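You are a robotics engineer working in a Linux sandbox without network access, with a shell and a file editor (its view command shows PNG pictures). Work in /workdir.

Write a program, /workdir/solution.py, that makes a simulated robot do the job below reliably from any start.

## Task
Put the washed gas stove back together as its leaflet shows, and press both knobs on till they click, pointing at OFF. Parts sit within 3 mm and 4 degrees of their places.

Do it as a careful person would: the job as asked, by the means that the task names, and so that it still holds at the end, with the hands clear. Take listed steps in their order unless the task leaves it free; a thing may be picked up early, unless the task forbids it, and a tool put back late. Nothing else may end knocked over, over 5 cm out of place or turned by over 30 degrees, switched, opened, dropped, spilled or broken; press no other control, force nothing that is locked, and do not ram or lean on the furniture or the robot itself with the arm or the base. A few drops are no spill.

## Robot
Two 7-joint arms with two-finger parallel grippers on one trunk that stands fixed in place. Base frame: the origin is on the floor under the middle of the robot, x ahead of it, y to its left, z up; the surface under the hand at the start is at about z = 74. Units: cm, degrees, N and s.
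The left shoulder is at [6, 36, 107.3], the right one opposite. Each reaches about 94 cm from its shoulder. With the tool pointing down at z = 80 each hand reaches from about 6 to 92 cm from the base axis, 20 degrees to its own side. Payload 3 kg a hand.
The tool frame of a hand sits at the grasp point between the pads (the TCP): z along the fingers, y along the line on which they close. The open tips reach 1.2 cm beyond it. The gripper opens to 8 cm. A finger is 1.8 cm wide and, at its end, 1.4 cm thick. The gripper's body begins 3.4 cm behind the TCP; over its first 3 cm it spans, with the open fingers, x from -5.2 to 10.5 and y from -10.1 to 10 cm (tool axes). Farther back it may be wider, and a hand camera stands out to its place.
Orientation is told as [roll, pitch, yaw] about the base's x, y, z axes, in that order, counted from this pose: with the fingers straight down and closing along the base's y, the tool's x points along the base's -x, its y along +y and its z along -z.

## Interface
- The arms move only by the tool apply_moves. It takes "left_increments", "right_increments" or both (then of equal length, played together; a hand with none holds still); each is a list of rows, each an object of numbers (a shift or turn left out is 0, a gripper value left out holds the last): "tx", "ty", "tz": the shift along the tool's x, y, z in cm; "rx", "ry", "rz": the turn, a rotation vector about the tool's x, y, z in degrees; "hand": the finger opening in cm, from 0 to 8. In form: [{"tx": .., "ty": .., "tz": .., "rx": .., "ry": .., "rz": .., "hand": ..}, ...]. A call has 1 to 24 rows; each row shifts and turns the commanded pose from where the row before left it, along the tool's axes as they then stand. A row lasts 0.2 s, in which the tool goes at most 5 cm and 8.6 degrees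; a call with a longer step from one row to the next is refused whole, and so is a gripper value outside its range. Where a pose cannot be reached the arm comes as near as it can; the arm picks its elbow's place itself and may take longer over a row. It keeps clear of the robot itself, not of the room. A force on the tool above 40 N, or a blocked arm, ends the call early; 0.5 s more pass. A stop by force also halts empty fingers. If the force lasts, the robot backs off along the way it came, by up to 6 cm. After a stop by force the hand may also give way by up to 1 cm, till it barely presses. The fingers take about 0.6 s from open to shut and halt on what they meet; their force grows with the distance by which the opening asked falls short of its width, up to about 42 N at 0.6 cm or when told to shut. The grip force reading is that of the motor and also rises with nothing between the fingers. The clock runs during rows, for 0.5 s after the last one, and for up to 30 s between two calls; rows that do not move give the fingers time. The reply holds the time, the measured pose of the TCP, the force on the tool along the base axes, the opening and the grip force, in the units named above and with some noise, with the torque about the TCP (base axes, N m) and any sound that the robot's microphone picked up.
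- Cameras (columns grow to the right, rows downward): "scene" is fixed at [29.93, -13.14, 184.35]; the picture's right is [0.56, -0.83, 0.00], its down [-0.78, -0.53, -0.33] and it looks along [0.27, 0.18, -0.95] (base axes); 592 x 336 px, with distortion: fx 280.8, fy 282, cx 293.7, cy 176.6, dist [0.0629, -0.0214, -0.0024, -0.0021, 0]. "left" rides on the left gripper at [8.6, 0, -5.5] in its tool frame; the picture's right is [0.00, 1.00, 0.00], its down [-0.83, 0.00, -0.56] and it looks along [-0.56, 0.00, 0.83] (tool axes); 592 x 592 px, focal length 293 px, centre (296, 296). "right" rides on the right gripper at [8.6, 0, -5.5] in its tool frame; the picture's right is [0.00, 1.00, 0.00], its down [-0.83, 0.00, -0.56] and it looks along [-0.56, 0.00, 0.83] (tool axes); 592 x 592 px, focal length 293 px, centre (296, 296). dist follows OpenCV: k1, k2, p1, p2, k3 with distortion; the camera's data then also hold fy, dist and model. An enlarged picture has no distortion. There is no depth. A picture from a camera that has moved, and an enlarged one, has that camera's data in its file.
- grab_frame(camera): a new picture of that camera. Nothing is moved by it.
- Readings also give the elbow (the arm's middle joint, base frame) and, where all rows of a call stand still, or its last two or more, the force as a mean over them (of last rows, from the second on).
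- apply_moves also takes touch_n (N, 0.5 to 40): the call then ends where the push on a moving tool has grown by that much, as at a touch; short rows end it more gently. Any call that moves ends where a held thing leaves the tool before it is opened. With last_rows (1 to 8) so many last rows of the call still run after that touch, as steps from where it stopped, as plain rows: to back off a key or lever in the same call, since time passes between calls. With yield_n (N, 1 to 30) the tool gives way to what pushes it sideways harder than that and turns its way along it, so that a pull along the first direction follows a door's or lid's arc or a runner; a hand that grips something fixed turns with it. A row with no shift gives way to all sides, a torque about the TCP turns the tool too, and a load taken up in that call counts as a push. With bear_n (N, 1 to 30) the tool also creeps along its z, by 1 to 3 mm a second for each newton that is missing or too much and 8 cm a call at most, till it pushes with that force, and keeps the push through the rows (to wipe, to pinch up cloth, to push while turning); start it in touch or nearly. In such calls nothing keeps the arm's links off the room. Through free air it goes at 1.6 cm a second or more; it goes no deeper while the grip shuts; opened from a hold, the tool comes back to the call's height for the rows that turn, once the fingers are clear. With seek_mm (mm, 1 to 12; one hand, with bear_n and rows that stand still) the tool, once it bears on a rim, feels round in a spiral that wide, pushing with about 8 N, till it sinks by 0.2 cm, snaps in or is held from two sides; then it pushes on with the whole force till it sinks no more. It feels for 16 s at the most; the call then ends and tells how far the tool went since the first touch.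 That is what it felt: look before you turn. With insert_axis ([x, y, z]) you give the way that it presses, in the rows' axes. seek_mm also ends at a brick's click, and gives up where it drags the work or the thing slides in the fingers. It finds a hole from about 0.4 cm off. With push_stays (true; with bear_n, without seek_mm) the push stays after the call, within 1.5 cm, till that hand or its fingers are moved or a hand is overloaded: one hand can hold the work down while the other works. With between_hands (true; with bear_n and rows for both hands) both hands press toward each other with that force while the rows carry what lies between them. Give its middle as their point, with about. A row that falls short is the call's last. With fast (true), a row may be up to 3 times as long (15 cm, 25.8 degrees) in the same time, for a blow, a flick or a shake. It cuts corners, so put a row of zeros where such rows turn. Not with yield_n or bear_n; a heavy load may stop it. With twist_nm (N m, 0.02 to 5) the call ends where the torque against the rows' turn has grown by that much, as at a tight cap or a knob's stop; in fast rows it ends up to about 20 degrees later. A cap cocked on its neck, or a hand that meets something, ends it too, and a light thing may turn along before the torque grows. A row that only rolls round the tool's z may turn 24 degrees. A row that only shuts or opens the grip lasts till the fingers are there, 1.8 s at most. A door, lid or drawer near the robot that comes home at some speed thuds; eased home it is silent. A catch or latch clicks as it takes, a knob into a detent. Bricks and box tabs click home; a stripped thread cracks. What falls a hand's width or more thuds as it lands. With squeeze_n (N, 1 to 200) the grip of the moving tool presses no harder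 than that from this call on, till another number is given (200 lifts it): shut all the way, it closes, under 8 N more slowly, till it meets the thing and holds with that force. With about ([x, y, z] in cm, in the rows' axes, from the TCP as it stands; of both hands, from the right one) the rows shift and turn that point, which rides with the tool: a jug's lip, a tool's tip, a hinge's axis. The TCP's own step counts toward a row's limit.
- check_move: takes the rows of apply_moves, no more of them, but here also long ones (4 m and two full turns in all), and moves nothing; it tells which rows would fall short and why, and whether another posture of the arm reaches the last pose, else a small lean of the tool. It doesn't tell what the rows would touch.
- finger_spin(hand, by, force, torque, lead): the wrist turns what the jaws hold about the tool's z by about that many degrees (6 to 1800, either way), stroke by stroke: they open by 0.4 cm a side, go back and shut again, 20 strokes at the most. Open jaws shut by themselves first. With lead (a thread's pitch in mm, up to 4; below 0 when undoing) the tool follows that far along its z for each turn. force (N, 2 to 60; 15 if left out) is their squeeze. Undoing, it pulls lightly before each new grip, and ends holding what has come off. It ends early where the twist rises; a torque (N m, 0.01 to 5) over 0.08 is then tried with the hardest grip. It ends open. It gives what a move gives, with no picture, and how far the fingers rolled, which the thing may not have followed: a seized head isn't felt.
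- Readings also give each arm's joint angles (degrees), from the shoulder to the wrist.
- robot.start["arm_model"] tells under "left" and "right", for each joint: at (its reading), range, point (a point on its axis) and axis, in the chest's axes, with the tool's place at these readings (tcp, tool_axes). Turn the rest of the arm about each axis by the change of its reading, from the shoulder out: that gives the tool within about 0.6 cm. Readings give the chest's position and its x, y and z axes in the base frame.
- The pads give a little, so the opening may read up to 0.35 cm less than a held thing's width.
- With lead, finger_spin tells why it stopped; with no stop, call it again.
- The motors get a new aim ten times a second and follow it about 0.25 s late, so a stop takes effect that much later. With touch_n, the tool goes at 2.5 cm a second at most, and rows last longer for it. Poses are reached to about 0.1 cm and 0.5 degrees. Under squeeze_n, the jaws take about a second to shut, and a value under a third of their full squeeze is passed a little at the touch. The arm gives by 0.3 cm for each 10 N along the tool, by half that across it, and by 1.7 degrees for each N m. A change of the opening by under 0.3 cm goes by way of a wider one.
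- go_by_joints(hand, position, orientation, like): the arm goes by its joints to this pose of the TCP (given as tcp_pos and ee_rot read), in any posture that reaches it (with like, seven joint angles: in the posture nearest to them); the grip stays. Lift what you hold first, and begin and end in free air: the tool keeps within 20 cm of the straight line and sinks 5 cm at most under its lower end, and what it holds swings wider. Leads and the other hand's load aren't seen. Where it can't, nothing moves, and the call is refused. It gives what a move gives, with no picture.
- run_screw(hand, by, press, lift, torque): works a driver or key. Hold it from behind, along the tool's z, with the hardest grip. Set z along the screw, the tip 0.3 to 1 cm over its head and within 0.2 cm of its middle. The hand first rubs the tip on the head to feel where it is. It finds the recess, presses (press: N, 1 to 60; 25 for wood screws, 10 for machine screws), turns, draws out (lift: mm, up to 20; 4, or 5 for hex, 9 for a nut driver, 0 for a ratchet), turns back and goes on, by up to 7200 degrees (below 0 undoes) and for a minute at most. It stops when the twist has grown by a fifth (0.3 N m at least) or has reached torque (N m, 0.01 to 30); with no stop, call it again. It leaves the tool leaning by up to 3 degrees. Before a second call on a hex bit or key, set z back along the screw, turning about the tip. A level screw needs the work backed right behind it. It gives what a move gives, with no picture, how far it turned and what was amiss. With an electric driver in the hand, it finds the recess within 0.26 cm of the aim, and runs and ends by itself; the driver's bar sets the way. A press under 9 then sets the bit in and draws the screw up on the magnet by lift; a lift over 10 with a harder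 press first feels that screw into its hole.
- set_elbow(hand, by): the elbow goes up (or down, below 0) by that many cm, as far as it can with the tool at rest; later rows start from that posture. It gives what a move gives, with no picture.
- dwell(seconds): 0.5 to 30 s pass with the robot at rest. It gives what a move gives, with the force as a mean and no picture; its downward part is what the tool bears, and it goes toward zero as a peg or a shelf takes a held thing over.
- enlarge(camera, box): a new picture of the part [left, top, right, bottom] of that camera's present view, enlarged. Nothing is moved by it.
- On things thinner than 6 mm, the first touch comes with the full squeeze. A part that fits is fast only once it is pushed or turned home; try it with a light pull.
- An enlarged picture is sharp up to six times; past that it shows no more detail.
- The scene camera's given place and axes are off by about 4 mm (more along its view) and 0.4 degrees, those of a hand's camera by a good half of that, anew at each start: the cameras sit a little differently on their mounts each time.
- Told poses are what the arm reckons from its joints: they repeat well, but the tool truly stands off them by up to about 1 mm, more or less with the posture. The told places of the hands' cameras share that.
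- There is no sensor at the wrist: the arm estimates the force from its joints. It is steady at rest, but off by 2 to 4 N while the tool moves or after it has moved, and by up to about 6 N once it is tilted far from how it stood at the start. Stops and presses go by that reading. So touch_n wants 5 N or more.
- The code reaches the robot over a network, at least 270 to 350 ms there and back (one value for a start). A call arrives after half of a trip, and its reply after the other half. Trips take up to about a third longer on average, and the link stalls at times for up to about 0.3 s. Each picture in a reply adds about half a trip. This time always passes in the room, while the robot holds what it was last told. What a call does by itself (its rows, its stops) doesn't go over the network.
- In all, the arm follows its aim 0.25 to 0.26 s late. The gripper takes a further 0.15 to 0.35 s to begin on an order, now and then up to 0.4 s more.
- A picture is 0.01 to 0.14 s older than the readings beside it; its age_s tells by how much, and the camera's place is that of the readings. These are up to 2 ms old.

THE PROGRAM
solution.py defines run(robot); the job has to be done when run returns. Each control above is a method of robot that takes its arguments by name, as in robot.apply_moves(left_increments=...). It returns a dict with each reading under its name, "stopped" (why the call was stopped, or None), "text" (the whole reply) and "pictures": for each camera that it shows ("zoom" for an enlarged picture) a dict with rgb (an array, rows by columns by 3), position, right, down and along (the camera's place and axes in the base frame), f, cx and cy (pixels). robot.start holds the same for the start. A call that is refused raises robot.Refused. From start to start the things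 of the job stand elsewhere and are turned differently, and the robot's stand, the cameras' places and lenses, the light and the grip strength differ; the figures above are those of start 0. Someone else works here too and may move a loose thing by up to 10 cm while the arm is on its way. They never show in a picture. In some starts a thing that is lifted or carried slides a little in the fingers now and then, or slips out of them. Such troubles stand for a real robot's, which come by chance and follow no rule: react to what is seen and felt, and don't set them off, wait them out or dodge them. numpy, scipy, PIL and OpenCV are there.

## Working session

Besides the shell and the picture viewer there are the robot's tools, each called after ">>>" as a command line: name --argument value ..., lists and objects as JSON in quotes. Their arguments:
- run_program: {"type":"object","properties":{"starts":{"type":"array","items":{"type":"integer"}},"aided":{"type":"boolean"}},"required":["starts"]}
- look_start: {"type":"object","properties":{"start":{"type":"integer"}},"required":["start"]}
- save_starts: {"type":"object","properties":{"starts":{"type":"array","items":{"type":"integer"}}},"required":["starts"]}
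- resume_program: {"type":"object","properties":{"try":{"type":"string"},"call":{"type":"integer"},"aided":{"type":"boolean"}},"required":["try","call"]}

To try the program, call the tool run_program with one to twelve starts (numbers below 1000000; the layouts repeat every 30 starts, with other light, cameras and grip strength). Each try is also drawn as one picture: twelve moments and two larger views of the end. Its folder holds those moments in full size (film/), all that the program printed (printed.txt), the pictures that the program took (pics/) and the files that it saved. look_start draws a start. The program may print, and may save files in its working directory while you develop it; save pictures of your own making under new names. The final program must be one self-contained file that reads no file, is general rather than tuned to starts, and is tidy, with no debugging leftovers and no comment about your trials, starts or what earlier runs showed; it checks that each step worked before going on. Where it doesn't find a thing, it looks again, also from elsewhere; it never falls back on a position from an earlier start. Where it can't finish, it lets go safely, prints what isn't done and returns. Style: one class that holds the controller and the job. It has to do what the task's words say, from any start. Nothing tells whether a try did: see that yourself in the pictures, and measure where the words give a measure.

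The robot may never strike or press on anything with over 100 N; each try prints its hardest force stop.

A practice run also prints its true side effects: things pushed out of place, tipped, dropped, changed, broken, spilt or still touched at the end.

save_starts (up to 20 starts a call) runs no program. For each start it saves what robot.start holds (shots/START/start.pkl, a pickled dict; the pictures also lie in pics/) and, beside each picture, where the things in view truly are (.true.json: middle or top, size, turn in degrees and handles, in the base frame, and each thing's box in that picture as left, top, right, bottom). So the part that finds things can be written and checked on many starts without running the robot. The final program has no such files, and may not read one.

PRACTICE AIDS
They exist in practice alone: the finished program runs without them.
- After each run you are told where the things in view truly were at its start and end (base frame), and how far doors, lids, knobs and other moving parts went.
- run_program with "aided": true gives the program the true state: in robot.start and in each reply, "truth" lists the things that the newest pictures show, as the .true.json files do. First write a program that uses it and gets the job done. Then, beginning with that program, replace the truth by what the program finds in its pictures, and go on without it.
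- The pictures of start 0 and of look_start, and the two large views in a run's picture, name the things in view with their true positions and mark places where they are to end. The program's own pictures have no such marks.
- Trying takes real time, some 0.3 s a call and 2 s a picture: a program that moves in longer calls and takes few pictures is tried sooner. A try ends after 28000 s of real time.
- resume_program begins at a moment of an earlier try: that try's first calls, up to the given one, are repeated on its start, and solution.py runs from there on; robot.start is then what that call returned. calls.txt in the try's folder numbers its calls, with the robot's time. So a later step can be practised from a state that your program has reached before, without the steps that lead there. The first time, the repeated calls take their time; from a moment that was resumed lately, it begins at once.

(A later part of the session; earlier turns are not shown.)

```bash
cd /workdir && cat src/b_vision.py
```

```text
# ---------------------------------------------------------------- pictures

BINS = 8                        # directions by which a picture's edges are sorted
SIGHT_STEPS = np.r_[np.arange(0.12, 4, 0.1), np.arange(4, 14, 0.3)]


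def pixels(view, points):
    """Picture coordinates of points given in the camera's frame."""
    return view.centre + view.f * points[..., :2] / np.maximum(points[..., 2:], 0.5)


def project(view, points):
    return pixels(view, moved(inv(view.camera), points))


def sample(image, where):
    where = np.array(where, np.float32, ndmin=3)
    return cv2.remap(image, where, None, cv2.INTER_LINEAR)


def make_view(picture, mount, tool, width):
    """A hand camera's picture with its pose, its gradients and the part that the hand hides."""
    u, _, vt = np.linalg.svd(np.stack([picture[k] for k in ("right", "down", "along")], 1))
    told = frame(picture["position"])
    told[:3, :3] = u @ vt
    view = SimpleNamespace(rgb=picture["rgb"], f=picture["f"], told=told, camera=told @ mount,
                           centre=np.array([picture["cx"], picture["cy"]]) - 0.5, nearness={},
                           known=np.zeros((0, 6)))
    smooth = cv2.GaussianBlur(np.log(view.rgb.astype(np.float32) + 16), (0, 0), 1.1)
    view.gx, view.gy = (cv2.Sobel(smooth, cv2.CV_32F, *order) / 8 for order in ((1, 0), (0, 1)))
    view.noise = max(0.004, 2.5 * np.median(np.sqrt((view.gx ** 2 + view.gy ** 2).mean(2))))
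    view.open = np.zeros(view.rgb.shape[:2], np.uint8)
    view.open[4:-4, 4:-4] = 1
    solids = [np.vstack(pair) for side in (-1, 1)
              for pair in itertools.pairwise(finger_sections(width, side))]
    for corners in solids + [grid((-2.1, 2.1), (-10, 10), (-6, -3.3))]:
        grown = (corners[:, None] + 0.15 * grid((-1, 1), (-1, 1), (-1, 1))).reshape(-1, 3)
        outline = project(view, moved(tool, grown)).astype(np.int32)
        cv2.fillConvexPoly(view.open, cv2.convexHull(outline), 0)
    return view


def nearness(view, blur):
    """Per direction and pixel, how much nearer an edge is than is usual thereabouts."""
    if not view.nearness:
        best = (view.gx ** 2 + view.gy ** 2).argmax(2)[..., None]
        gx, gy = (np.take_along_axis(g, best, 2)[..., 0] for g in (view.gx, view.gy))
        edges = cv2.Canny(*(np.int16(np.clip(100 * g / view.noise, -2e4, 2e4)) for g in (gx, gy)),
                          130, 260, L2gradient=True)
        edges = (edges > 0) & (view.open > 0)
        angle = np.degrees(np.arctan2(gx, -gy))
        _, known, direction = traced(view, view.known, np.eye(4))
        known_angle = np.degrees(np.arctan2(direction[:, 1], direction[:, 0]))
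        view.nearness[0] = []
        for middle in np.arange(0, 180, 180 / BINS):
            chosen = np.uint8(edges & (abs(wrap(angle - middle, 180)) < 20))
            for x, y in known[abs(wrap(known_angle - middle, 180)) < 30]:
                cv2.circle(chosen, (round(x), round(y)), 2, 0, -1)
            view.nearness[0].append(cv2.distanceTransform(1 - chosen, cv2.DIST_L2, 5))
    if blur not in view.nearness:
        near = [np.exp(-0.5 * (np.minimum(d, 8 * blur) / blur) ** 2) for d in view.nearness[0]]
        view.nearness[blur] = np.stack(
            [(n - 0.8 * cv2.GaussianBlur(n, (0, 0), 4 * blur)) * view.open for n in near])
    return view.nearness[blur]


def in_sight(view, points, solids):
    """Which points the picture shows, given the solids that may hide them."""
    seen = sample(view.open, project(view, points))[0] > 0
    ray = view.camera[:3, 3] - points[seen]
    path = points[seen, None] + SIGHT_STEPS[:, None] * (ray / norm(ray, axis=1)[:, None])[:, None]
    free = np.ones(len(path), bool)
    for shape, pose in solids:
        free[free] = distance_to(shape, pose, path[free]).min(1, initial=1) > -0.04
    seen[seen] = free
    return seen


def outline(shape, pose, eye):
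    """All edges of a solid, with the outlines of its round walls as seen from `eye`."""
    edges = [shape.edges]
    x, y = (inv(pose) @ np.r_[eye, 1])[:2]
    for (r0, z0), (r1, z1) in shape.walls:
        if np.hypot(x, y) > 1.2 * r0:
            for side in (-1, 1):
                angle = np.arctan2(y, x) + side * np.arccos(r0 / np.hypot(x, y))
                wall = polyline([(r0, 0, z0), (r1, 0, z1)])
                edges.append(turned_edges(wall, spin(np.degrees(angle))))
    return turned_edges(np.vstack(edges), pose)


def visible_edges(view, things, others=()):
    edges = np.vstack([outline(shape, pose, view.camera[:3, 3]) for shape, pose in things])
    return edges[in_sight(view, edges[:, :3], [*things, *others])]


def traced(view, edges, poses):
    """Edges carried by `poses`: in the camera's frame, in pixels, and their picture direction."""
    relative = inv(view.camera) @ poses
    points = moved(relative, edges[:, :3])
    along = edges[:, 3:] @ np.swapaxes(relative[..., :3, :3], -1, -2)
    direction = along[..., :2] - points[..., :2] * (along[..., 2:] / points[..., 2:])
    return points, pixels(view, points), direction


def rate(view, edges, poses, blur):
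    """How well edges carried by each of the poses lie on the picture's edges (1 at best)."""
    near = nearness(view, blur)
    _, where, direction = traced(view, edges, poses)
    column, row = (np.clip(where[..., k] + 0.5, 0, near.shape[2 - k] - 1).astype(int) for k in (0, 1))
    angle = np.arctan2(direction[..., 1], direction[..., 0])
    values = near[np.round(angle * BINS / np.pi).astype(int) % BINS, row, column]
    return values.sum(-1) / np.maximum(view.open[row, column].sum(-1), 0.6 * len(edges) + 1)


def match(view, edges, pose, reach):
    """For each edge point, how far the picture's edge lies across it, within `reach` pixels."""
    points, where, direction = traced(view, edges, pose)
    normal = direction[:, ::-1] * (1, -1) / (norm(direction, axis=1)[:, None] + 1e-9)
    steps = np.arange(-reach - 1, reach + 1.5)
    path = where[:, None] + steps[:, None] * normal[:, None]
    gx, gy = sample(view.gx, path), sample(view.gy, path)
    across = np.sqrt(((gx * normal[:, :1, None] + gy * normal[:, 1:, None]) ** 2).mean(2))
    whole = np.sqrt((gx ** 2 + gy ** 2).mean(2))
    before, here, after = across[:, :-2], across[:, 1:-1], across[:, 2:]
    peak = (here > before) & (here >= after) & (here > np.maximum(view.noise, 0.9 * whole[:, 1:-1]))
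    offset = steps[1:-1] + 0.5 * (before - after) / np.minimum(before - 2 * here + after, -1e-9)
    strength = peak * here / (here + 2 * view.noise)
    best = np.arange(len(edges)), (strength * np.exp(-(steps[1:-1] / reach) ** 2)).argmax(1)
    weight = strength[best] * (sample(view.open, where)[0] > 0)
    return SimpleNamespace(points=points, where=where, normal=normal, weight=weight,
                           offset=np.where(weight > 0, offset[best], 0))


def settle(sights, pivot, state, spread, reaches):
    """Gauss-Newton steps on a motion (shift, turn) of edges that are given in the pivot's frame."""
    for reach in reaches:
        pose = pivot @ frame(state[:3], state[3:])
        stiffness, pull = np.diag(spread ** -2.0), -state * spread ** -2.0
        for view, edges in sights:
            found = match(view, edges, pose, reach)
            depth = found.points[:, 2:]
            slope = np.c_[found.normal, -(found.normal * found.points[:, :2]).sum(1) / depth[:, 0]]
            slope = view.f / depth * slope @ view.camera[:3, :3].T @ pivot[:3, :3]
            arm = edges[:, :3] @ frame(turn=state[3:])[:3, :3].T
            rows = np.c_[slope, np.radians(np.cross(arm, slope))]
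            weight = 0.3 * found.weight / (1 + (3 * found.offset / reach) ** 2)
            stiffness += rows.T @ (rows * weight[:, None])
            pull += rows.T @ (found.offset * weight)
        state = state + np.linalg.solve(stiffness, pull)
    return state


def agreement(sights, pose):
    """The share of the edge points in sight that have an edge of the picture on them."""
    hits = []
    for view, edges in sights:
        found = match(view, edges, pose, 3)
        slack = 0.8 + 0.02 * view.f / found.points[:, 2]
        hits.append(np.minimum(1, 1.6 * found.weight) * np.exp(-0.5 * (found.offset / slack) ** 2))
    return sum(h.sum() for h in hits) / (sum(len(h) for h in hits) + 10)


def fit(things, views, spread, others=(), pivot=None):
    """Moves things as one body onto their edges in the views.

    `spread` tells how far off they may be, along and about the pivot's axes.
    Returns the first thing's pose and how well the pictures agree with it.
    """
    shape, pose = things[0]
    if pivot is None:
        pivot = frame((pose @ (0, 0, shape.height / 2, 1))[:3])
    spread = np.maximum(spread, 1e-3)

    def sights_at(state):
        carried = pivot @ frame(state[:3], state[3:])
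        there = [(s, carried @ inv(pivot) @ p) for s, p in things]
        seen = [(v, turned_edges(visible_edges(v, there, others), inv(carried))) for v in views]
        return [(view, edges) for view, edges in seen if len(edges) > 8]

    sights = sights_at(np.zeros(6))
    if not sights:
        return pose, 0.0
    sights_few = [(view, thinned(edges, 120)) for view, edges in sights]
    scale = sights[0][0].f / norm(sights[0][0].camera[:3, 3] - pivot[:3, 3])
    doubt = scale * max(spread[:3].max(), np.radians(spread[3:].max()) * shape.radius / 2)
    random = np.random.default_rng(0)
    states, width = np.zeros((1, 6)), 1.0
    for blur in [b for b in (12, 6, 3) if doubt > 1.5 * b] + [1.5]:
        states = np.vstack([states, states[random.integers(len(states), size=1500)]
                            + width * spread * random.normal(size=(1500, 6))])
        poses = pivot @ frame(states[:, :3], states[:, 3:])
        score = sum(rate(view, edges, poses, blur) for view, edges in sights_few) / len(sights)
        states = states[np.argsort(0.004 * ((states / spread) ** 2).sum(1) - score)[:24]]
        width = min(0.5, blur / doubt)
    states = [settle(sights_few, pivot, state, spread, (6, 4, 3))
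              for state in (np.zeros(6), *states[::3])]
    state = max(states, key=lambda s: agreement(sights, pivot @ frame(s[:3], s[3:]))
                - 0.004 * ((s / spread) ** 2).sum())
    sights = sights_at(state)
    state = settle(sights, pivot, state, spread, (4, 3, 3))
    carried = pivot @ frame(state[:3], state[3:])
    return carried @ inv(pivot) @ pose, agreement(sights, carried)


def best_of(fits):
    return max(fits, key=lambda item: item[1], default=(None, 0.0))


def scan(shape, view, attitude, low, high, others=(), count=6):
    """The likeliest poses of a solid that lies as `attitude` anywhere in a level rectangle."""
    tile, found = 8.0, []
    for corner in grid(*[np.arange(a, b, tile) for a, b in zip(low, high)]):
        middle = frame((*(corner + tile / 2), 0)) @ attitude
        edges = visible_edges(view, [(shape, middle)], others)
        if len(edges) < 0.12 * len(shape.edges):
            continue
        step = max(0.2, 2.5 * norm(view.camera[:3, 3] - middle[:3, 3]) / view.f)
        blur = min((2, 3, 6), key=lambda b: abs(
            b - 0.7 * step * view.f / norm(view.camera[:3, 3] - middle[:3, 3])))
        offsets = np.arange(-tile / 2, tile / 2, step)
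        shifts = frame(grid(offsets, offsets, [0]))
        score = rate(view, thinned(edges, 110), shifts, blur)
        found.append((score.max(), shifts[score.argmax()] @ middle))
    return sorted(found, key=lambda item: -item[0])[:count]


def without(view, solids):
    """A copy of the view in which the searches pass over the edges of known solids."""
    edges = visible_edges(view, solids)
    known = np.vstack([edges + np.c_[shift * edges[:, 3:], 0 * edges[:, 3:]]
                       for shift in (-0.2, 0, 0.2)])
    return SimpleNamespace(**{**vars(view), "nearness": {}, "known": known})


def rummage(shape, views, point, solids, floor, reach=9.0):
    """The likeliest poses of a solid that has come to rest near a point, in any attitude."""
    cell = 0.2
    span = np.arange(-1, 1, cell / (reach + shape.radius + 4)) * (reach + shape.radius + 4)
    exact = surface_heights(point[:2] + grid(span, span), solids, floor).reshape(len(span), -1)
    worn = cv2.erode(exact, np.ones((4, 4)))
    offsets = np.arange(-reach, reach, 2 * cell)
    offsets = grid(offsets, offsets)
    offsets = offsets[norm(offsets, axis=1) < reach]
    cells = np.round((offsets - span[0]) / cell).astype(int) @ (len(span), 1)
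    found = []
    for tip in (0, 8, 16, *range(24, 181, 13)):
        for way in np.linspace(0, 360, 1 + int(28 * np.sin(np.radians(tip))), endpoint=False):
            attitude = spin(way) @ frame(turn=(0, tip, 0)) @ frame((0, 0, -shape.height / 2))
            skin = moved(attitude, shape.skin)
            under = cells[:, None] + np.round(skin[:, :2] / cell).astype(int) @ (len(span), 1)
            high, low = ((heights.take(under) - skin[:, 2]).max(1) for heights in (exact, worn))
            places = np.vstack([np.c_[offsets, high], np.c_[offsets, low][high - low > 0.4]])
            poses = frame(places + (*point[:2], 0)) @ attitude
            middle = frame((*point[:2], np.median(high))) @ attitude
            score = np.zeros(len(poses))
            best = np.arange(len(poses))
            for view in views:
                edges = turned_edges(visible_edges(view, [(shape, middle)]), inv(middle))
                score[best] += rate(view, thinned(edges, 80), poses[best], 3)
                best = np.argsort(-score)[:400]
            found += [(score[k] / len(views), poses[k]) for k in best[:3]]
    distinct = []
    for _, pose in sorted(found, key=lambda item: -item[0]):
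        if all(norm(pose[:3, 3] - other[:3, 3]) > 0.8 or lean(inv(other) @ pose) > 15
               for other in distinct):
            distinct.append(pose)
        if len(distinct) == 12:
            break
    return distinct


def best_turn(shape, pose, views, period):
    """The pose turned about its own axis to where the solid's marks fit best."""
    if not period:
        return pose
    poses = pose @ frame(turn=grid([0], [0], np.arange(0, period, 2)))
    marks = np.vstack(shape.marks)
    return poses[sum(rate(view, marks, poses, 2) for view in views).argmax()]


def colour_fits(part, pose, view, others=()):
    """Whether the part's face shows brass where it should, and grey or black where it should."""
    points = moved(pose, circle(*part.face)[:, :3])
    points = points[in_sight(view, points, [(part, pose), *others])]
    if len(points) < 5:
        return True
    red, green, blue = np.median(sample(view.rgb, project(view, points))[0], axis=0) + 12.0
    if part.brass:
        return red > green > blue and red > 1.9 * blue
    return max(red, green, blue) < 1.7 * min(red, green, blue)


def stereo_points(first, second):
    """Points in the room from two views, the second taken a little to the right of the first."""
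    baseline = second.camera[:3, 3] - first.camera[:3, 3]
    right = baseline / norm(baseline)
    down = np.cross(first.camera[:3, 2], right)
    down /= norm(down)
    axes = np.stack([right, down, np.cross(right, down)], 1)
    span = 16 * int(first.f * norm(baseline) / 14 / 16 + 1)
    lens = np.array([[first.f, 0, first.centre[0]], [0, first.f, first.centre[1]], [0, 0, 1]])
    wide = lens + [[0, 0, span], [0, 0, 0], [0, 0, 0]]
    size = (first.rgb.shape[1] + span, first.rgb.shape[0])
    greys, marks = [], []
    for view in (first, second):
        warp = wide @ axes.T @ view.camera[:3, :3] @ inv(lens)
        grey = cv2.GaussianBlur(cv2.cvtColor(view.rgb, cv2.COLOR_RGB2GRAY), (0, 0), 0.8)
        mark = (np.abs(view.gx).mean(2) > 4 * view.noise) * cv2.erode(view.open, np.ones((9, 9)))
        greys.append(cv2.warpPerspective(grey, warp, size))
        marks.append(cv2.warpPerspective(mark, warp, size, flags=cv2.INTER_NEAREST))
    matcher = cv2.StereoSGBM_create(0, span, 7, P1=200, P2=1600, disp12MaxDiff=1, preFilterCap=31,
                                    uniquenessRatio=25, speckleWindowSize=80, speckleRange=1)
    disparity = matcher.compute(*greys) / 16
    row, column = np.nonzero((marks[0] > 0) & (disparity > 15))
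    shift = disparity[row, column]
    both = marks[1][row, np.maximum(np.round(column - shift), 0).astype(int)] > 0
    rays = np.c_[column, row, np.ones(len(row))] @ inv(wide).T @ axes.T
    points = (first.camera[:3, 3] + rays * (first.f * norm(baseline) / shift)[:, None])[both]
    if len(points) == 0:
        return points
    return points[cKDTree(points).query_ball_point(points, 0.8, return_length=True) >= 10]
```

```bash
cd /workdir && sed -n 1,330p src/c_job.py
```

```text
# ---------------------------------------------------------------- the job

TABLE = 74.0                    # about; the stove's fit tells it closely
LOOKOUTS = [("left", 58, 30), ("right", 58, -28), ("left", 36, 32), ("right", 36, -30),
            ("left", 52, 0), ("left", 62, 48), ("right", 60, -52), ("right", 36, 0)]
HOVER = 3.5                     # height over a grasp or a seat from which the hand looks again
LIKELY, SURE = 0.4, 0.55        # agreements of a thing's edges with the pictures


class StoveJob:
    """Moves the arms, looks, and works through the leaflet's steps."""

    def __init__(self, robot):
        self.robot = robot
        self.state = robot.start
        self.shoulder = {hand: np.add(self.state["chest position"],
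                                      robot.start["arm_model"][hand]["point"][0]) for hand in SIDE}
        self.mount = {hand: np.eye(4) for hand in SIDE}     # each camera's true place in its told one
        self.stove = {}                                     # the stove's pose as each arm finds it
        self.placed = []                                    # parts that are on, in the stove's frame
        self.surveys = []                                   # (hand, view) of the table from high up
        self.clutter = np.zeros((0, 3))                     # points of whatever else stands about
        self.clutter_tree = cKDTree(self.clutter)
        self.vacated = []                                   # where parts have lain on the table
        self.clicks = 0

    # ------------------------------------------------------------ moving

    def act(self, control, **arguments):
        reply = getattr(self.robot, control)(**arguments)
        if "left_tcp_pos" in reply:
            self.state = reply
        self.clicks += "snap" in str(reply.get("heard"))
        return reply

    def tool(self, hand):
        pose = frame(self.state[f"{hand}_tcp_pos"])
        pose[:3, :3] = Rotation.from_euler("xyz", self.state[f"{hand}_ee_rot"], degrees=True).as_matrix()
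        return pose @ DOWN

    def width(self, hand):
        return self.state[f"{hand}_width"]

    def strain(self, hand, poses):
        return strain(self.shoulder[hand], SIDE[hand], poses)

    def bearing(self, hand, point):
        x, y = point[:2] - self.shoulder[hand][:2]
        return np.degrees(np.arctan2(y, x))

    def between(self, hand, start, end, shares):
        """Poses on the straight way, turning the way round that the last joint allows."""
        headings, leans = [], []
        for pose in (start, end):
            middle = self.bearing(hand, pose[:3, 3]) - 45 * SIDE[hand]
            headings.append(middle + wrap(heading(pose @ DOWN) - middle))
            leans.append(rotation_of(spin(-headings[-1]) @ pose @ DOWN))
        ends = np.c_[[start[:3, 3], end[:3, 3]], np.outer(headings, (0, 0, 1)), leans]
        mixed = ends[0] + np.outer(shares, ends[1] - ends[0])
        return frame(mixed[:, :3], mixed[:, 3:6]) @ frame(turn=mixed[:, 6:]) @ DOWN

    def legs(self, hand, start, end, step):
        """The way as runs of poses, one a row, that begin and end gently and fit into a call."""
        rough = self.between(hand, start, end, np.linspace(0, 1, 9))
        turn = sum(norm(rotation_of(inv(a) @ b)) for a, b in itertools.pairwise(rough))
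        rows = max(norm(end[:3, 3] - start[:3, 3]) / step, turn / 7.5, 0.01)
        count = int(np.ceil(rows / 18))
        pace = np.r_[0.3, 0.7, np.ones(max(0, int(np.ceil(rows / count)) - 2)), 0.7, 0.3]
        return [list(self.between(hand, start, end, (k + np.cumsum(pace) / pace.sum()) / count))
                for k in range(count)]

    def move(self, hand, *goals, step=4.5, width=None, **options):
        """Goes straight from goal to goal. Returns the last reply; a stop ends the move."""
        last = self.tool(hand)
        calls = [[]]
        for start, end in itertools.pairwise([last, *goals]):
            for leg in self.legs(hand, start, end, step):
                if len(calls[-1]) + len(leg) > 22:
                    calls.append([])
                calls[-1] += leg
        for poses in calls:
            rows = []
            for pose in poses:
                change = inv(last) @ pose
                values = map(float, (*change[:3, 3], *rotation_of(change)))
                rows.append(dict(zip(("tx", "ty", "tz", "rx", "ry", "rz"), values)))
                last = pose
            if width is not None:
                rows[0]["hand"] = float(width)
            reply = self.act("apply_moves", **{f"{hand}_increments": rows + [{"tz": 0.0}] * 2}, **options)
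            if reply["stopped"] or not self.is_at(hand, last, 1.5):
                break
        return reply

    def is_at(self, hand, pose, within=0.5):
        off = inv(pose) @ self.tool(hand)
        return norm(off[:3, 3]) < within and norm(rotation_of(off)) < 6 * within

    def grip(self, hand, width):
        rows = [{"hand": float(np.clip(width, 0, 8))}, {"tz": 0.0}]
        return self.act("apply_moves", **{f"{hand}_increments": rows})

    def rise(self, hand, height, **options):
        return self.move(hand, raised(self.tool(hand), height), step=2.5, **options)

    # ------------------------------------------------------------ keeping clear

    def assembly(self, hand):
        """The stove and the parts on it, as (shape, pose)."""
        if hand not in self.stove:
            return []
        return [(STOVE, self.stove[hand])] + [(part, self.stove[hand] @ at) for part, at in self.placed]

    def table(self, hand):
        return self.stove[hand][2, 3] if hand in self.stove else TABLE

    def note_clutter(self, hand, views):
        """Takes in what a stereo pair shows above the table, in place of older low points there."""
        points = stereo_points(*views)
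        points = points[(points[:, 2] > self.table(hand) + 0.7) & (points[:, 2] < TABLE + 40)]
        old = self.clutter
        if len(old):
            shown = np.all([sample(view.open, project(view, part))[0] > 0
                            for view in views for part in [old]], axis=0)
            old = old[~shown | (old[:, 2] > TABLE + 12)]
        self.clutter = np.unique(np.round(np.vstack([old, points]) / 0.6), axis=0) * 0.6
        self.forget(*self.assembly(hand))

    def forget(self, *things):
        """Leaves things whose shapes are known out of the clutter."""
        for shape, pose in things:
            if shape is STOVE:
                keep = box_distance(moved(inv(pose), self.clutter), (-16, -16, -2), (14, 16, 30)) > 0
            else:
                keep = distance_to(shape, pose, self.clutter) > 1.0
            self.clutter = self.clutter[keep]
        columns = (self.clutter[:, None] - np.outer(np.arange(0, 9, 1.5), (0, 0, 1))).reshape(-1, 3)
        self.clutter_tree = cKDTree(columns[columns[:, 2] > TABLE])

    def crowding(self, hand, poses, width, load=None):
        """For each tool pose, by how much the hand and its load lack the room that they should keep:
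        to the table and the stove, and to the clutter."""
        points, room = hand_points(width)
        if load is not None:
            carried = moved(load[1], thinned(load[0].edges, 150)[:, :3])
            points, room = np.vstack([points, carried]), np.r_[room, np.full(len(carried), 1.3)]
        points = moved(poses, points)
        gap = clearance(points, self.assembly(hand), self.table(hand))
        loose = self.clutter_tree.query(points, distance_upper_bound=2.5)[0]
        return np.maximum(room - gap, 0).max(-1), np.maximum(room + 0.7 - loose, 0).max(-1)

    def travel(self, hand, goal, width=None, load=None):
        """Goes up, across and down to the goal, by the lowest way that is clear and in reach."""
        start = self.tool(hand)
        opening = self.width(hand) if width is None else max(width, self.width(hand))
        low = max(start[2, 3], goal[2, 3])
        best = (np.inf, [goal])
        for lift, back in itertools.product((0, 2, 4, 7, 10, 14, 20), (0, 8, 16)):
            above = [raised(pose, low + lift - pose[2, 3]) for pose in (start, goal)]
            drawn = []
            for pose in above:
                out = (pose[:3, 3] - self.shoulder[hand]) * (1, 1, 0)
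                drawn.append(frame(-unit(out) * np.clip(norm(out) - 66, 0, back)) @ pose)
            across = [above[0], *drawn, above[1]]
            poses = np.concatenate([
                self.between(hand, a, b, np.linspace(0, 1, 3 * sum(map(len, self.legs(hand, a, b, 4.5))) // 2))
                for a, b in itertools.pairwise(across) if a is drawn[0] or not np.allclose(a, b)])
            cost = 50 * np.isinf(self.strain(hand, poses[1:])).mean() + 0.01 * (lift + back / 4)
            if cost < best[0]:
                firm, loose = self.crowding(hand, poses, opening, load)
                best = min(best, (cost + 3 * firm.max() + loose.max(), [*across, goal]), key=lambda b: b[0])
        way = [b for a, b in itertools.pairwise([start, *best[1]]) if not np.allclose(a, b)]
        reply = self.move(hand, *(way or [goal]), width=width, step=4.5 if load is None else 3.5)
        return not reply["stopped"] and self.is_at(hand, goal)

    def park(self, hand):
        pose = frame((42, 44 * SIDE[hand], TABLE + 34)) @ DOWN
        if not self.is_at(hand, pose, 2):
            self.travel(hand, pose)

    def use(self, hand):
        """Clears the way for one hand."""
        self.park("left" if hand == "right" else "right")
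        return hand

    # ------------------------------------------------------------ looking

    def look(self, hand, point=None, radius=None):
        """A view of the hand's camera; enlarged round `point` if that is given."""
        tool = self.tool(hand)
        if point is None:
            picture = self.act("grab_frame", camera=hand)["pictures"][hand]
        else:
            whole = self.robot.start["pictures"][hand]
            size = min(whole["rgb"].shape[:2])
            x, y, depth = moved(inv(tool @ CAMERA), np.array([point]))[0]
            half = np.clip(whole["f"] * radius / depth, size / 10, size / 2)
            middle = np.array([whole["cx"], whole["cy"]]) + whole["f"] * np.array([x, y]) / depth
            left, top = (np.clip(middle, half, size - half) - half).astype(int).tolist()
            box = [left, top, left + int(2 * half), top + int(2 * half)]
            picture = self.act("enlarge", camera=hand, box=box)["pictures"]["zoom"]
        return make_view(picture, self.mount[hand], tool, self.width(hand))

    def viewpoint(self, hand, point, distance, turn=0, tilt=0):
        """A clear tool pose in reach from which the camera has `point` well above the fingers."""
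        poses = []
        for more_tilt, farther in itertools.product(range(0, 41, 8), (0, 5, 10)):
            pose = (spin(self.bearing(hand, point)) @ frame(turn=(0, -tilt - more_tilt, 0))
                    @ spin(turn) @ DOWN)
            target = CAMERA @ np.r_[(distance + farther) * unit(np.array([0, -0.16, 1])), 1]
            poses.append(frame(point - (pose @ target)[:3]) @ pose)
        poses = np.array(poses)
        firm, loose = self.crowding(hand, raised(poses, -1), 8)
        cost = np.minimum(self.strain(hand, poses), 99) + 3 * firm + loose + 0.02 * np.arange(len(poses))
        return poses[cost.argmin()]

    def look_twice(self, hand, pose, baseline, point=None, radius=None):
        """A stereo pair from either side of a tool pose."""
        self.travel(hand, pose @ frame((0, -baseline / 2, 0)), width=8)
        first = self.look(hand, point, radius)
        self.move(hand, pose @ frame((0, baseline / 2, 0)))
        return [first, self.look(hand, point, radius)]

    def survey(self, hand, x, y):
        """Looks over the table from high up, with the camera above (x, y)."""
        self.use(hand)
        pose = frame(turn=(0, 8, 0)) @ DOWN
        pose[:3, 3] = np.subtract((x, y, TABLE + 42), (pose @ CAMERA)[:3, 3])
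        views = self.look_twice(hand, pose, 9)
        self.note_clutter(hand, views)
        self.surveys.append((hand, views))

    def nearer_hand(self, point):
        return min(SIDE, key=lambda hand: norm(point - self.shoulder[hand]))

    # ------------------------------------------------------------ the stove

    def find_stove(self):
        """Finds the stove in the surveys, adding more of them until it is found."""
        for count, lookout in enumerate(LOOKOUTS):
            self.survey(*lookout)
            if count == 0:
                continue
            views = [view for _, pair in self.surveys for view in pair]
            found = []
            for view in views[::2]:
                for _, pose in scan(BURNER, view, frame((0, 0, TABLE)), (30, -48), (94, 48), count=2):
                    pose = best_turn(STOVE, pose, views, 360)
                    found.append(fit([(STOVE, pose)], views, (0.5, 0.5, 0.5, 0, 0, 2)))
            pose, agreed = best_of(found)
            if agreed > 0.25:
                self.stove = {hand: pose for hand in SIDE}
                self.forget((STOVE, pose))
                return True
        return False

    def calibrate(self, hand):
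        """Finds the stove's pose and the camera's place on the hand from views round the burner."""
        self.use(hand)
        sights = []
        for distance, turn, tilt, radius in ((30, 0, 0, None), (21, 55, 0, 8.5), (21, -110, 0, 8.5),
                                             (21, -45, 0, 8.5), (21, 0, -14, 8.5), (22, 0, 20, 8.5)):
            stove = self.stove[hand]
            point = (stove @ (0 if radius else -4, 0, 7.5, 1))[:3]
            self.travel(hand, self.viewpoint(hand, point, distance, turn * SIDE[hand], tilt), width=8)
            view = self.look(hand, point if radius else None, radius)
            pose, agreed = fit([(STOVE, stove)], [view], (0.4, 0.4, 0.4, 0.3, 0.3, 0.5))
            if agreed > 0.3:
                edges = turned_edges(visible_edges(view, [(STOVE, pose)]), inv(pose))
                sights.append((view, edges, match(view, edges, pose, 3)))
        if len(sights) < 4:
            return False

        def misses(values):
            stove = frame(values[:3]) @ self.stove[hand] @ spin(values[3])
            mount = frame(values[4:7], values[7:])
            rows = [values[4:] * 4]
            for view, edges, found in sights:
                where = pixels(view, moved(inv(view.told @ mount) @ stove, edges[:, :3]))
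                miss = ((where - found.where) * found.normal).sum(1) - found.offset
                rows.append(miss * found.weight * found.points[:, 2] / view.f / 0.04)
            return np.concatenate(rows)

        values = least_squares(misses, np.zeros(10), loss="soft_l1").x
        self.stove[hand] = frame(values[:3]) @ self.stove[hand] @ spin(values[3])
        self.mount[hand] = frame(values[4:7], values[7:])
        for owner, views in self.surveys:
            for view in views:
                view.camera = view.told @ self.mount[owner]
        return True

    # ------------------------------------------------------------ finding a loose part

    def could_lie(self, hand, part, pose):
        """Whether the part in this pose stays out of the table and the stove."""
        return clearance(moved(pose, part.skin), self.assembly(hand), self.table(hand)).min() > -0.4

    def spot(self, part, hand, views, low, high):
        """(pose, agreement) wherever the views may show the part standing on the table."""
        stove, found = self.assembly(hand)[:1], []
        flat = frame((0, 0, self.table(hand)))
        guesses = [pose for view in views for _, pose in scan(part, view, flat, low, high, stove, 8)
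                   if colour_fits(part, pose, view, stove) and self.could_lie(hand, part, pose)]
        for count, pose in enumerate(guesses):
            if all(norm(pose[:3, 3] - earlier[:3, 3]) > 0.5 for earlier in guesses[:count]):
                pose = best_turn(part, pose, views, part.period)
                found.append(fit([(part, pose)], views, (0.2, 0.2, 0.05, 0, 0, 2), stove))
        return found

    def spot_fallen(self, part, hand, views, point):
        """The same for a part that may lie in any attitude, also on the stove."""
        solids, found = self.assembly(hand), []
        views = [without(view, solids) for view in views]
        for pose in rummage(part, views, point, solids, self.table(hand)):
            pose, _ = fit([(part, pose)], views, (0.3, 0.3, 0.3, 4, 4, 4), solids)
            pose = best_turn(part, pose, views, part.period)
            pose, agreed = fit([(part, pose)], views, (0.2, 0.2, 0.2, 3, 3, 3), solids)
            if self.could_lie(hand, part, pose) and colour_fits(part, pose, views[0], solids):
                found.append((pose, agreed))
        return found

    def inspect(self, hand, part, poses, spread):
        """Looks closely at the first pose. Returns the best fit that begins at any of the poses."""
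        point = (poses[0] @ (0, 0, part.height, 1))[:3]
        viewpoint = self.viewpoint(hand, point, 18 + 0.8 * part.radius, tilt=-8)
        views = self.look_twice(hand, viewpoint, 10, point, 1.2 * part.radius + 1.5)
        return best_of(fit([(part, pose)], views, spread, self.assembly(hand)) for pose in poses)
```

```bash
cd /workdir && sed -n 331,800p src/c_job.py; cat dev/tail.py; cat dev/lg.sh
```

```text
    def look_for(self, part, point):
        """Looks round a point. Returns the part's pose there, or None."""
        hand = self.use(self.nearer_hand(point))
        point = np.r_[point[:2], surface_heights([point[:2]], self.assembly(hand), self.table(hand))]
        views = self.look_twice(hand, self.viewpoint(hand, point, 22 + part.radius), 6)
        self.note_clutter(hand, views)
        found = self.spot(part, hand, views, point[:2] - 16, point[:2] + 16)
        pose, agreed = best_of(found)
        if agreed > SURE:
            return pose
        self.travel(hand, self.viewpoint(hand, point, 22 + part.radius, -90 * SIDE[hand]))
        found += self.spot_fallen(part, hand, [*views, self.look(hand)], point)
        pose, agreed = best_of(found)
        if agreed < 0.25:
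            return None
        rivals = [other for other, a in found if a > 0.6 * agreed and other is not pose
                  and norm(other[:3, 3] - pose[:3, 3]) < 4]
        pose, agreed = self.inspect(hand, part, [pose, *rivals], (0.2, 0.2, 0.2, 3, 3, 3))
        return pose if agreed > LIKELY else None

    def find(self, part, last_seen):
        """The pose of a loose part: where it was last seen, else wherever a survey shows one."""
        if last_seen is not None:
            pose = self.look_for(part, last_seen)
            if pose is not None:
                return pose
        for lookout in [None, *LOOKOUTS]:
            if lookout:
                self.survey(*lookout)
            guesses = [guess for hand, views in self.surveys[-1 if lookout else 0:]
                       for guess in self.spot(part, hand, views, (24, -68), (104, 68))]
            for guess, agreed in sorted(guesses, key=lambda item: -item[1])[:2]:
                pose = self.look_for(part, guess[:3, 3]) if agreed > 0.25 else None
                if pose is not None:
                    return pose
        return None

    # ------------------------------------------------------------ planning a grasp

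    @staticmethod
    def seat_target(part, place):
        """A target: the poses (in the stove's frame) in which a part may be set down, and how."""
        turns = frame(turn=grid([0], [0], np.arange(0, 360, part.period or 15)))
        return SimpleNamespace(poses=place @ turns, slide=part.slide, tilt=40, snaps=part is KNOB)

    def table_target(self, part):
        """A target for laying a part down where there is room, to take a new hold of it."""
        room = self.clutter_tree.query(self.vacated)[0] - part.radius
        places = moved(inv(self.stove["left"]), np.array(self.vacated)[room >= min(2, room.max())])
        poses = frame(places[:, None] * (1, 1, 0), grid([0], [0], np.arange(0, 360, 15)))
        return SimpleNamespace(poses=poses.reshape(-1, 4, 4), slide=0.4, tilt=64, snaps=False)

    def placings(self, hand, part, target, held):
        """Ways to set down a part that lies as `held` in the tool, the easiest first: (cost, the
        part's pose when it is down, how high above that the fingers have to let go)."""
        seats = self.stove[hand] @ target.poses
        tools = seats @ inv(held)
        costs = np.maximum(self.strain(hand, tools), self.strain(hand, raised(tools, HOVER)))
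        lifts = np.arange(0, target.slide + 0.01, 0.1)
        found = []
        for k in np.argsort(costs)[:6]:
            if np.isfinite(costs[k]):
                poses = frame(grid([0], [0], lifts)) @ tools[k]
                firm, loose = self.crowding(hand, poses, part.width + part.play[1])
                level = np.argmin(firm + 0.01 * lifts)
                if firm[level] < 0.5:
                    cost = costs[k] + 4 * firm[level] + loose[level] + lifts[level]
                    found.append((cost, seats[k], lifts[level]))
        return sorted(found, key=lambda item: item[0])

    def plan(self, part, pose, target, failed):
        """The hand and the grasp (in the part's frame) that suit both the pick and the target."""
        options = []
        angles = range(45, 405, 90 if part is SUPPORT else 15)
        tilts = range(-target.tilt, target.tilt + 1, 8)
        for hand, angle, (x, y), tilt in itertools.product(SIDE, angles, part.grips, tilts):
            slope = np.radians(abs(tilt))
            height = part.tips + 1.2 * np.cos(slope) + 0.7 * np.sin(slope)
            grasp = spin(angle) @ frame((x, y, height), (0, tilt, 0)) @ DOWN
            tool = pose @ grasp
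            cost = self.strain(hand, tool) + 0.02 * abs(tilt) + (tilt ** 2 + lean(tool @ DOWN) ** 2) / 1150
            cost += sum(other == hand and norm(rotation_of(inv(old) @ tool)) < 25 for other, old in failed)
            options.append((cost, hand, grasp))
        best = (np.inf, None, None)
        for cost, hand, grasp in sorted(options, key=lambda item: item[0]):
            if cost >= best[0]:
                break
            poses = np.array([backed(pose @ grasp, distance) for distance in (0, 2, 5)])
            firm, loose = self.crowding(hand, poses, part.width + part.play[0])
            cost += 4 * firm.max() + 2 * loose.max()
            if firm.max() < 0.6 and cost < best[0]:
                placings = self.placings(hand, part, target, inv(grasp))
                if placings and cost + placings[0][0] < best[0]:
                    best = (cost + placings[0][0], hand, grasp)
        return best[1:]

    # ------------------------------------------------------------ picking and placing

    def holds(self, hand, part):
        return self.width(hand) > 0.45 * part.width and self.state[f"{hand}_finger_force"] > 5

    def pick(self, hand, part, pose, grasp):
        """Takes the part up. Returns its pose in the tool frame, or None if it isn't in the hand."""
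        self.use(hand)
        if not self.travel(hand, backed(pose @ grasp, HOVER), width=part.width + part.play[0]):
            return None
        spread = (0.2, 0.2, 0.03, 0, 0, 1 if part.period else 0)
        pose, agreed = fit([(part, pose)], [self.look(hand)], spread, self.assembly(hand))
        if agreed < 0.3:
            return None
        self.move(hand, backed(pose @ grasp, 2))
        self.move(hand, pose @ grasp, step=0.4, touch_n=8)
        if self.is_at(hand, pose @ grasp, 0.3):
            self.grip(hand, 0)
            if abs(self.width(hand) - part.width) < min(0.7, 0.6 * part.width):
                held = inv(self.tool(hand)) @ pose
                self.rise(hand, HOVER)
                return held if self.holds(hand, part) else None
            self.grip(hand, part.width + part.play[0])
        self.move(hand, backed(self.tool(hand), HOVER), step=2.5)
        return None

    def in_hand(self, hand, part, held):
        """The part's pose in the tool frame, as the camera shows it now."""
        tool, view = self.tool(hand), self.look(hand)
        found = []
        for doubt in (1, 3):
            spread = doubt * np.array([0.25, 0.08, 0.25, 2, 4, 4])
            found.append(fit([(part, tool @ held)], [view], spread, self.assembly(hand), tool))
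            if found[-1][1] > SURE:
                break
        pose, agreed = best_of(found)
        if agreed < 0.25:
            return held
        seen = inv(tool) @ pose
        return seen if part.period else seen @ spin(-heading(inv(held) @ seen))

    def line_up(self, hand, part, target, held):
        """Carries the part to just above the target. Returns how it is held, and a placing or None."""
        placing = None
        for _ in range(4):
            placings = self.placings(hand, part, target, held)
            if not placings:
                return held, None
            if placing is None:
                placing = placings[0]
                arrived = self.travel(hand, raised(placing[1], HOVER) @ inv(held), load=(part, held))
            else:
                placing = min(placings, key=lambda p: norm(p[1] - placing[1]))
                arrived = not self.move(hand, raised(placing[1], HOVER) @ inv(held), step=1)["stopped"]
            if not arrived or not self.holds(hand, part):
                return held, None
            before, held = held, self.in_hand(hand, part, held)
            change = inv(before) @ held
            if norm(change[:3, 3]) < 0.2 and norm(rotation_of(change)) < 2:
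                break
        return held, placing

    def lower(self, hand, part, held, placing, snaps, feel):
        """Lowers the part, feeling for the way if asked to. Tells whether it got there."""
        _, seat, lift = placing
        goal, clicks = raised(seat, lift) @ inv(held), self.clicks
        self.move(hand, raised(goal, HOVER - lift - 0.3), step=1)
        if not self.holds(hand, part):
            return False
        self.move(hand, raised(goal, 0.1 if lift else -0.2), step=0.3, touch_n=6)
        if feel and self.holds(hand, part) and self.tool(hand)[2, 3] - goal[2, 3] > (1 if snaps else 0.3):
            self.act("apply_moves", **{f"{hand}_increments": [{"tz": 0.0}] * 4}, bear_n=8, seek_mm=4,
                     insert_axis=(-self.tool(hand)[2, :3]).tolist())
        above = self.tool(hand)[2, 3] - goal[2, 3]
        if snaps and above < 1 and self.holds(hand, part):
            self.move(hand, raised(self.tool(hand), -above - 0.5), step=0.2, touch_n=22)
        return self.clicks > clicks if snaps else above < 0.3

    def let_go(self, hand, part):
        self.grip(hand, self.width(hand) + part.play[1])
        self.move(hand, backed(self.tool(hand), HOVER), step=2.5)

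    def put(self, hand, part, target, held):
        """Sets the part in the hand down at the target, or on the table if that fails.
        Returns where it left the hand."""
        for count, target in enumerate([target] * 3 + [self.table_target(part)] * 2):
            held, placing = self.line_up(hand, part, target, held)
            down = placing and self.lower(hand, part, held, placing, target.snaps, count in (1, 2))
            if down or not self.holds(hand, part):
                break
            self.rise(hand, 2)
        else:
            self.move(hand, raised(self.tool(hand), -20), step=0.5, touch_n=6)
        where = (self.tool(hand) @ held)[:3, 3]
        self.let_go(hand, part)
        return where

    # ------------------------------------------------------------ the steps

    def check(self, hand, part, place):
        """The part's pose in the stove's frame if it is seen in its place, else None."""
        seat = self.stove[hand] @ place
        spread = (0.15, 0.15, 0.15, 1.5, 1.5, 3 if part.period else 0)
        pose, agreed = self.inspect(hand, part, [seat], spread)
        off = inv(seat) @ pose
        turn = abs(wrap(heading(off), part.period)) if part.period else 0
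        if agreed > LIKELY and norm(off[:3, 3]) < 0.27 and lean(off) < 3 and turn < 3.2:
            return place @ off
        return None

    def fit_part(self, part, place):
        """Does one step of the leaflet. Tells whether the part is seen in its place."""
        last_seen, failed = None, []
        for _ in range(12):
            pose = self.find(part, last_seen)
            if pose is None:
                return False
            if last_seen is None:
                self.vacated.append(pose[:3, 3])
            last_seen = pose[:3, 3]
            self.forget((part, pose))
            for target in (self.seat_target(part, place), self.table_target(part)):
                hand, grasp = self.plan(part, pose, target, failed)
                if hand:
                    break
            else:
                return False
            held = self.pick(hand, part, pose, grasp)
            if held is None:
                failed.append((hand, pose @ grasp))
            else:
                last_seen = self.put(hand, part, target, held)
            if norm((last_seen - (self.stove[hand] @ place)[:3, 3])[:2]) < 2:
                found = self.check(hand, part, place)
                if found is not None:
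                    self.placed.append((part, found))
                    return True
        return False

    def work(self):
        """Goes through the steps in their order, as far as they succeed."""
        if self.find_stove() and self.calibrate("right") and self.calibrate("left"):
            for part, place in STEPS:
                if not self.fit_part(part, place):
                    break

    def run(self):
        try:
            self.work()
        except self.robot.Refused as refusal:
            print("A call was refused:", refusal)
        for hand in SIDE:
            self.park(hand)
        left_over = [part.name for part, _ in STEPS[len(self.placed):]]
        if left_over:
            print("Not done:", ", ".join(left_over))
        else:
            print("The stove is together, and both knobs are on at OFF.")


def run(robot):
    StoveJob(robot).run()


# ======== development only
import pickle as _pk, time as _time, sys as _sys, traceback as _tb
_NAMES = {'drip ring': 'drip ring', 'burner base': 'burner base', 'flame ring': 'brass flame ring', 'ring cover': 'burner ring cover', 'crown': 'brass crown', 'crown cover': 'crown cover', 'pan support': 'pan support', 'knob': 'stove knob', 'stove': 'gas stove'}
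_J = SimpleNamespace(job=None, calls=0, views=0, log=open('log.txt', 'w'), truth=[], fits=[])
def _p(*a):
    print('[%d %.0fs]' % (_J.calls, _J.job.state['t']), *a, file=_J.log, flush=True)
def _f(T):
    return '(%.2f %.2f %.2f h%.1f l%.1f)' % (*T[:3, 3], heading(T), lean(T))
def _t(name, T=None):
    c = [t for t in _J.truth if t['name'] == _NAMES.get(name)]
    if T is not None: c = sorted(c, key=lambda t: norm(np.array(t['centre']) - T[:3, 3]))[:1]
    return ' '.join('TRUE %s h%d l%d foot %.1f' % (t['centre'], wrap(t['yaw'] + 90), t['tilt'], t['foot_top_z'][0]) for t in c)
_fit = fit
def fit(things, views, spread, others=(), pivot=None):
    r = _fit(things, views, spread, others, pivot)
    who = _sys._getframe(1).f_code.co_name
    if who == '<genexpr>': who = 'inspect'
    if who not in ('spot', 'spot_fallen') or r[1] > 0.3:
        _p('   fit', len(_J.fits), who, things[0][0].name, [v.id for v in views], _f(things[0][1]), '->', _f(r[0]), 'q%.2f' % r[1], _t(things[0][0].name, r[0]))
        _J.fits.append(dict(who=who, things=[(s.name, p) for s, p in things], views=[v.id for v in views], cams=[v.camera for v in views], spread=spread, others=[(s.name, p) for s, p in others], pivot=pivot, result=r))
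    return r
_mv = make_view
def make_view(picture, mount, tool, width):
    v = _mv(picture, mount, tool, width); v.id = _J.views; _J.views += 1; _J.last = v
    _pk.dump(dict(picture={k: x for k, x in picture.items() if k != 'rgb'}, mount=mount, tool=tool, width=width, truth=_J.truth, call=_J.calls), open('v%03d.pkl' % v.id, 'wb'))
    return v
class Dev(StoveJob):
    def act(self, control, **k):
        r = super().act(control, **k); _J.calls += 1
        if 'truth' in r: _J.truth = r['truth']
        if r.get('stopped') or r.get('heard') or 'short' in r['text']:
            h = 'left' if 'left_increments' in k else 'right'
            _p('  !', control, (r.get('stopped') or '')[:110], 'heard', r.get('heard'), [l[:160] for l in r['text'].split('\n') if 'short' in l], r.get(h + '_tcp_pos'), r.get(h + '_ft_force'), 'w', r.get(h + '_width'))
        return r
    def travel(self, hand, goal, width=None, load=None):
        r = super().travel(hand, goal, width, load)
        if not r: _p('  travel failed', hand, _f(goal @ DOWN), _f(self.tool(hand) @ DOWN), self.state[hand + '_joint angles'], self.strain(hand, goal))
        return r
    def in_hand(self, hand, part, held):
        r = super().in_hand(hand, part, held)
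        T = self.stove[hand]
        p, q = _fit(self.assembly(hand), [_J.last], (0.1, 0.1, 0.05, 0, 0, 0.1), [(part, self.tool(hand) @ r)])
        _p('   stove at hover', _f(inv(T) @ p), 'q%.2f' % q)
        return r
def _wrap(name):
    def f(self, *a, **k):
        t0 = _time.process_time()
        r = getattr(StoveJob, name)(self, *a, **k)
        def s(x):
            if isinstance(x, np.ndarray) and x.shape == (4, 4): return _f(x if x[2, 2] > 0 else x @ DOWN)
            if isinstance(x, SimpleNamespace): return getattr(x, 'name', 'view')
            if isinstance(x, (tuple, list)): return '[' + ' '.join(s(y) for y in x) + ']'
            if isinstance(x, (float, np.ndarray)): return str(np.round(x, 2))
            return str(x)
        extra = ''
        if a and isinstance(a[0], str) and a[0] in SIDE and name in ('pick', 'lower', 'line_up', 'let_go'):
            extra = 'tool %s w %.2f J %s' % (_f(self.tool(a[0]) @ DOWN), self.width(a[0]), np.round(self.state[a[0] + '_joint angles']).astype(int).tolist())
        if name == 'calibrate': extra = '%s mount %s %s' % (_f(self.stove[a[0]]), self.mount[a[0]][:3, 3].round(2), rotation_of(self.mount[a[0]]).round(2))
        _p(name.upper(), *[s(x) for x in a[:2]], '=>', s(r), extra, 'cpu %.0f' % (_time.process_time() - t0))
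        return r
    setattr(Dev, name, f)
for _n in ('find_stove', 'calibrate', 'find', 'look_for', 'survey', 'plan', 'pick', 'line_up', 'lower', 'let_go', 'check', 'fit_part', 'put', 'turn_over', 'nudge'):
    if hasattr(StoveJob, _n): _wrap(_n)
def run(robot):
    _J.job = Dev(robot)
    try:
        _J.job.run()
    finally:
        _pk.dump(_J.fits, open('fits.pkl', 'wb'))
        _pk.dump({k: getattr(_J.job, k) for k in ('mount', 'stove', 'clutter', 'shoulder')}, open('job.pkl', 'wb'))
#!/bin/bash
# short log of a run
cut -c1-${2:-200} /workdir/runs/$1*/log.txt | grep -v -e " spot " -e " calibrate " -e SURVEY -e "LET_GO" -e "^.* FIND " -e "find_stove"
```

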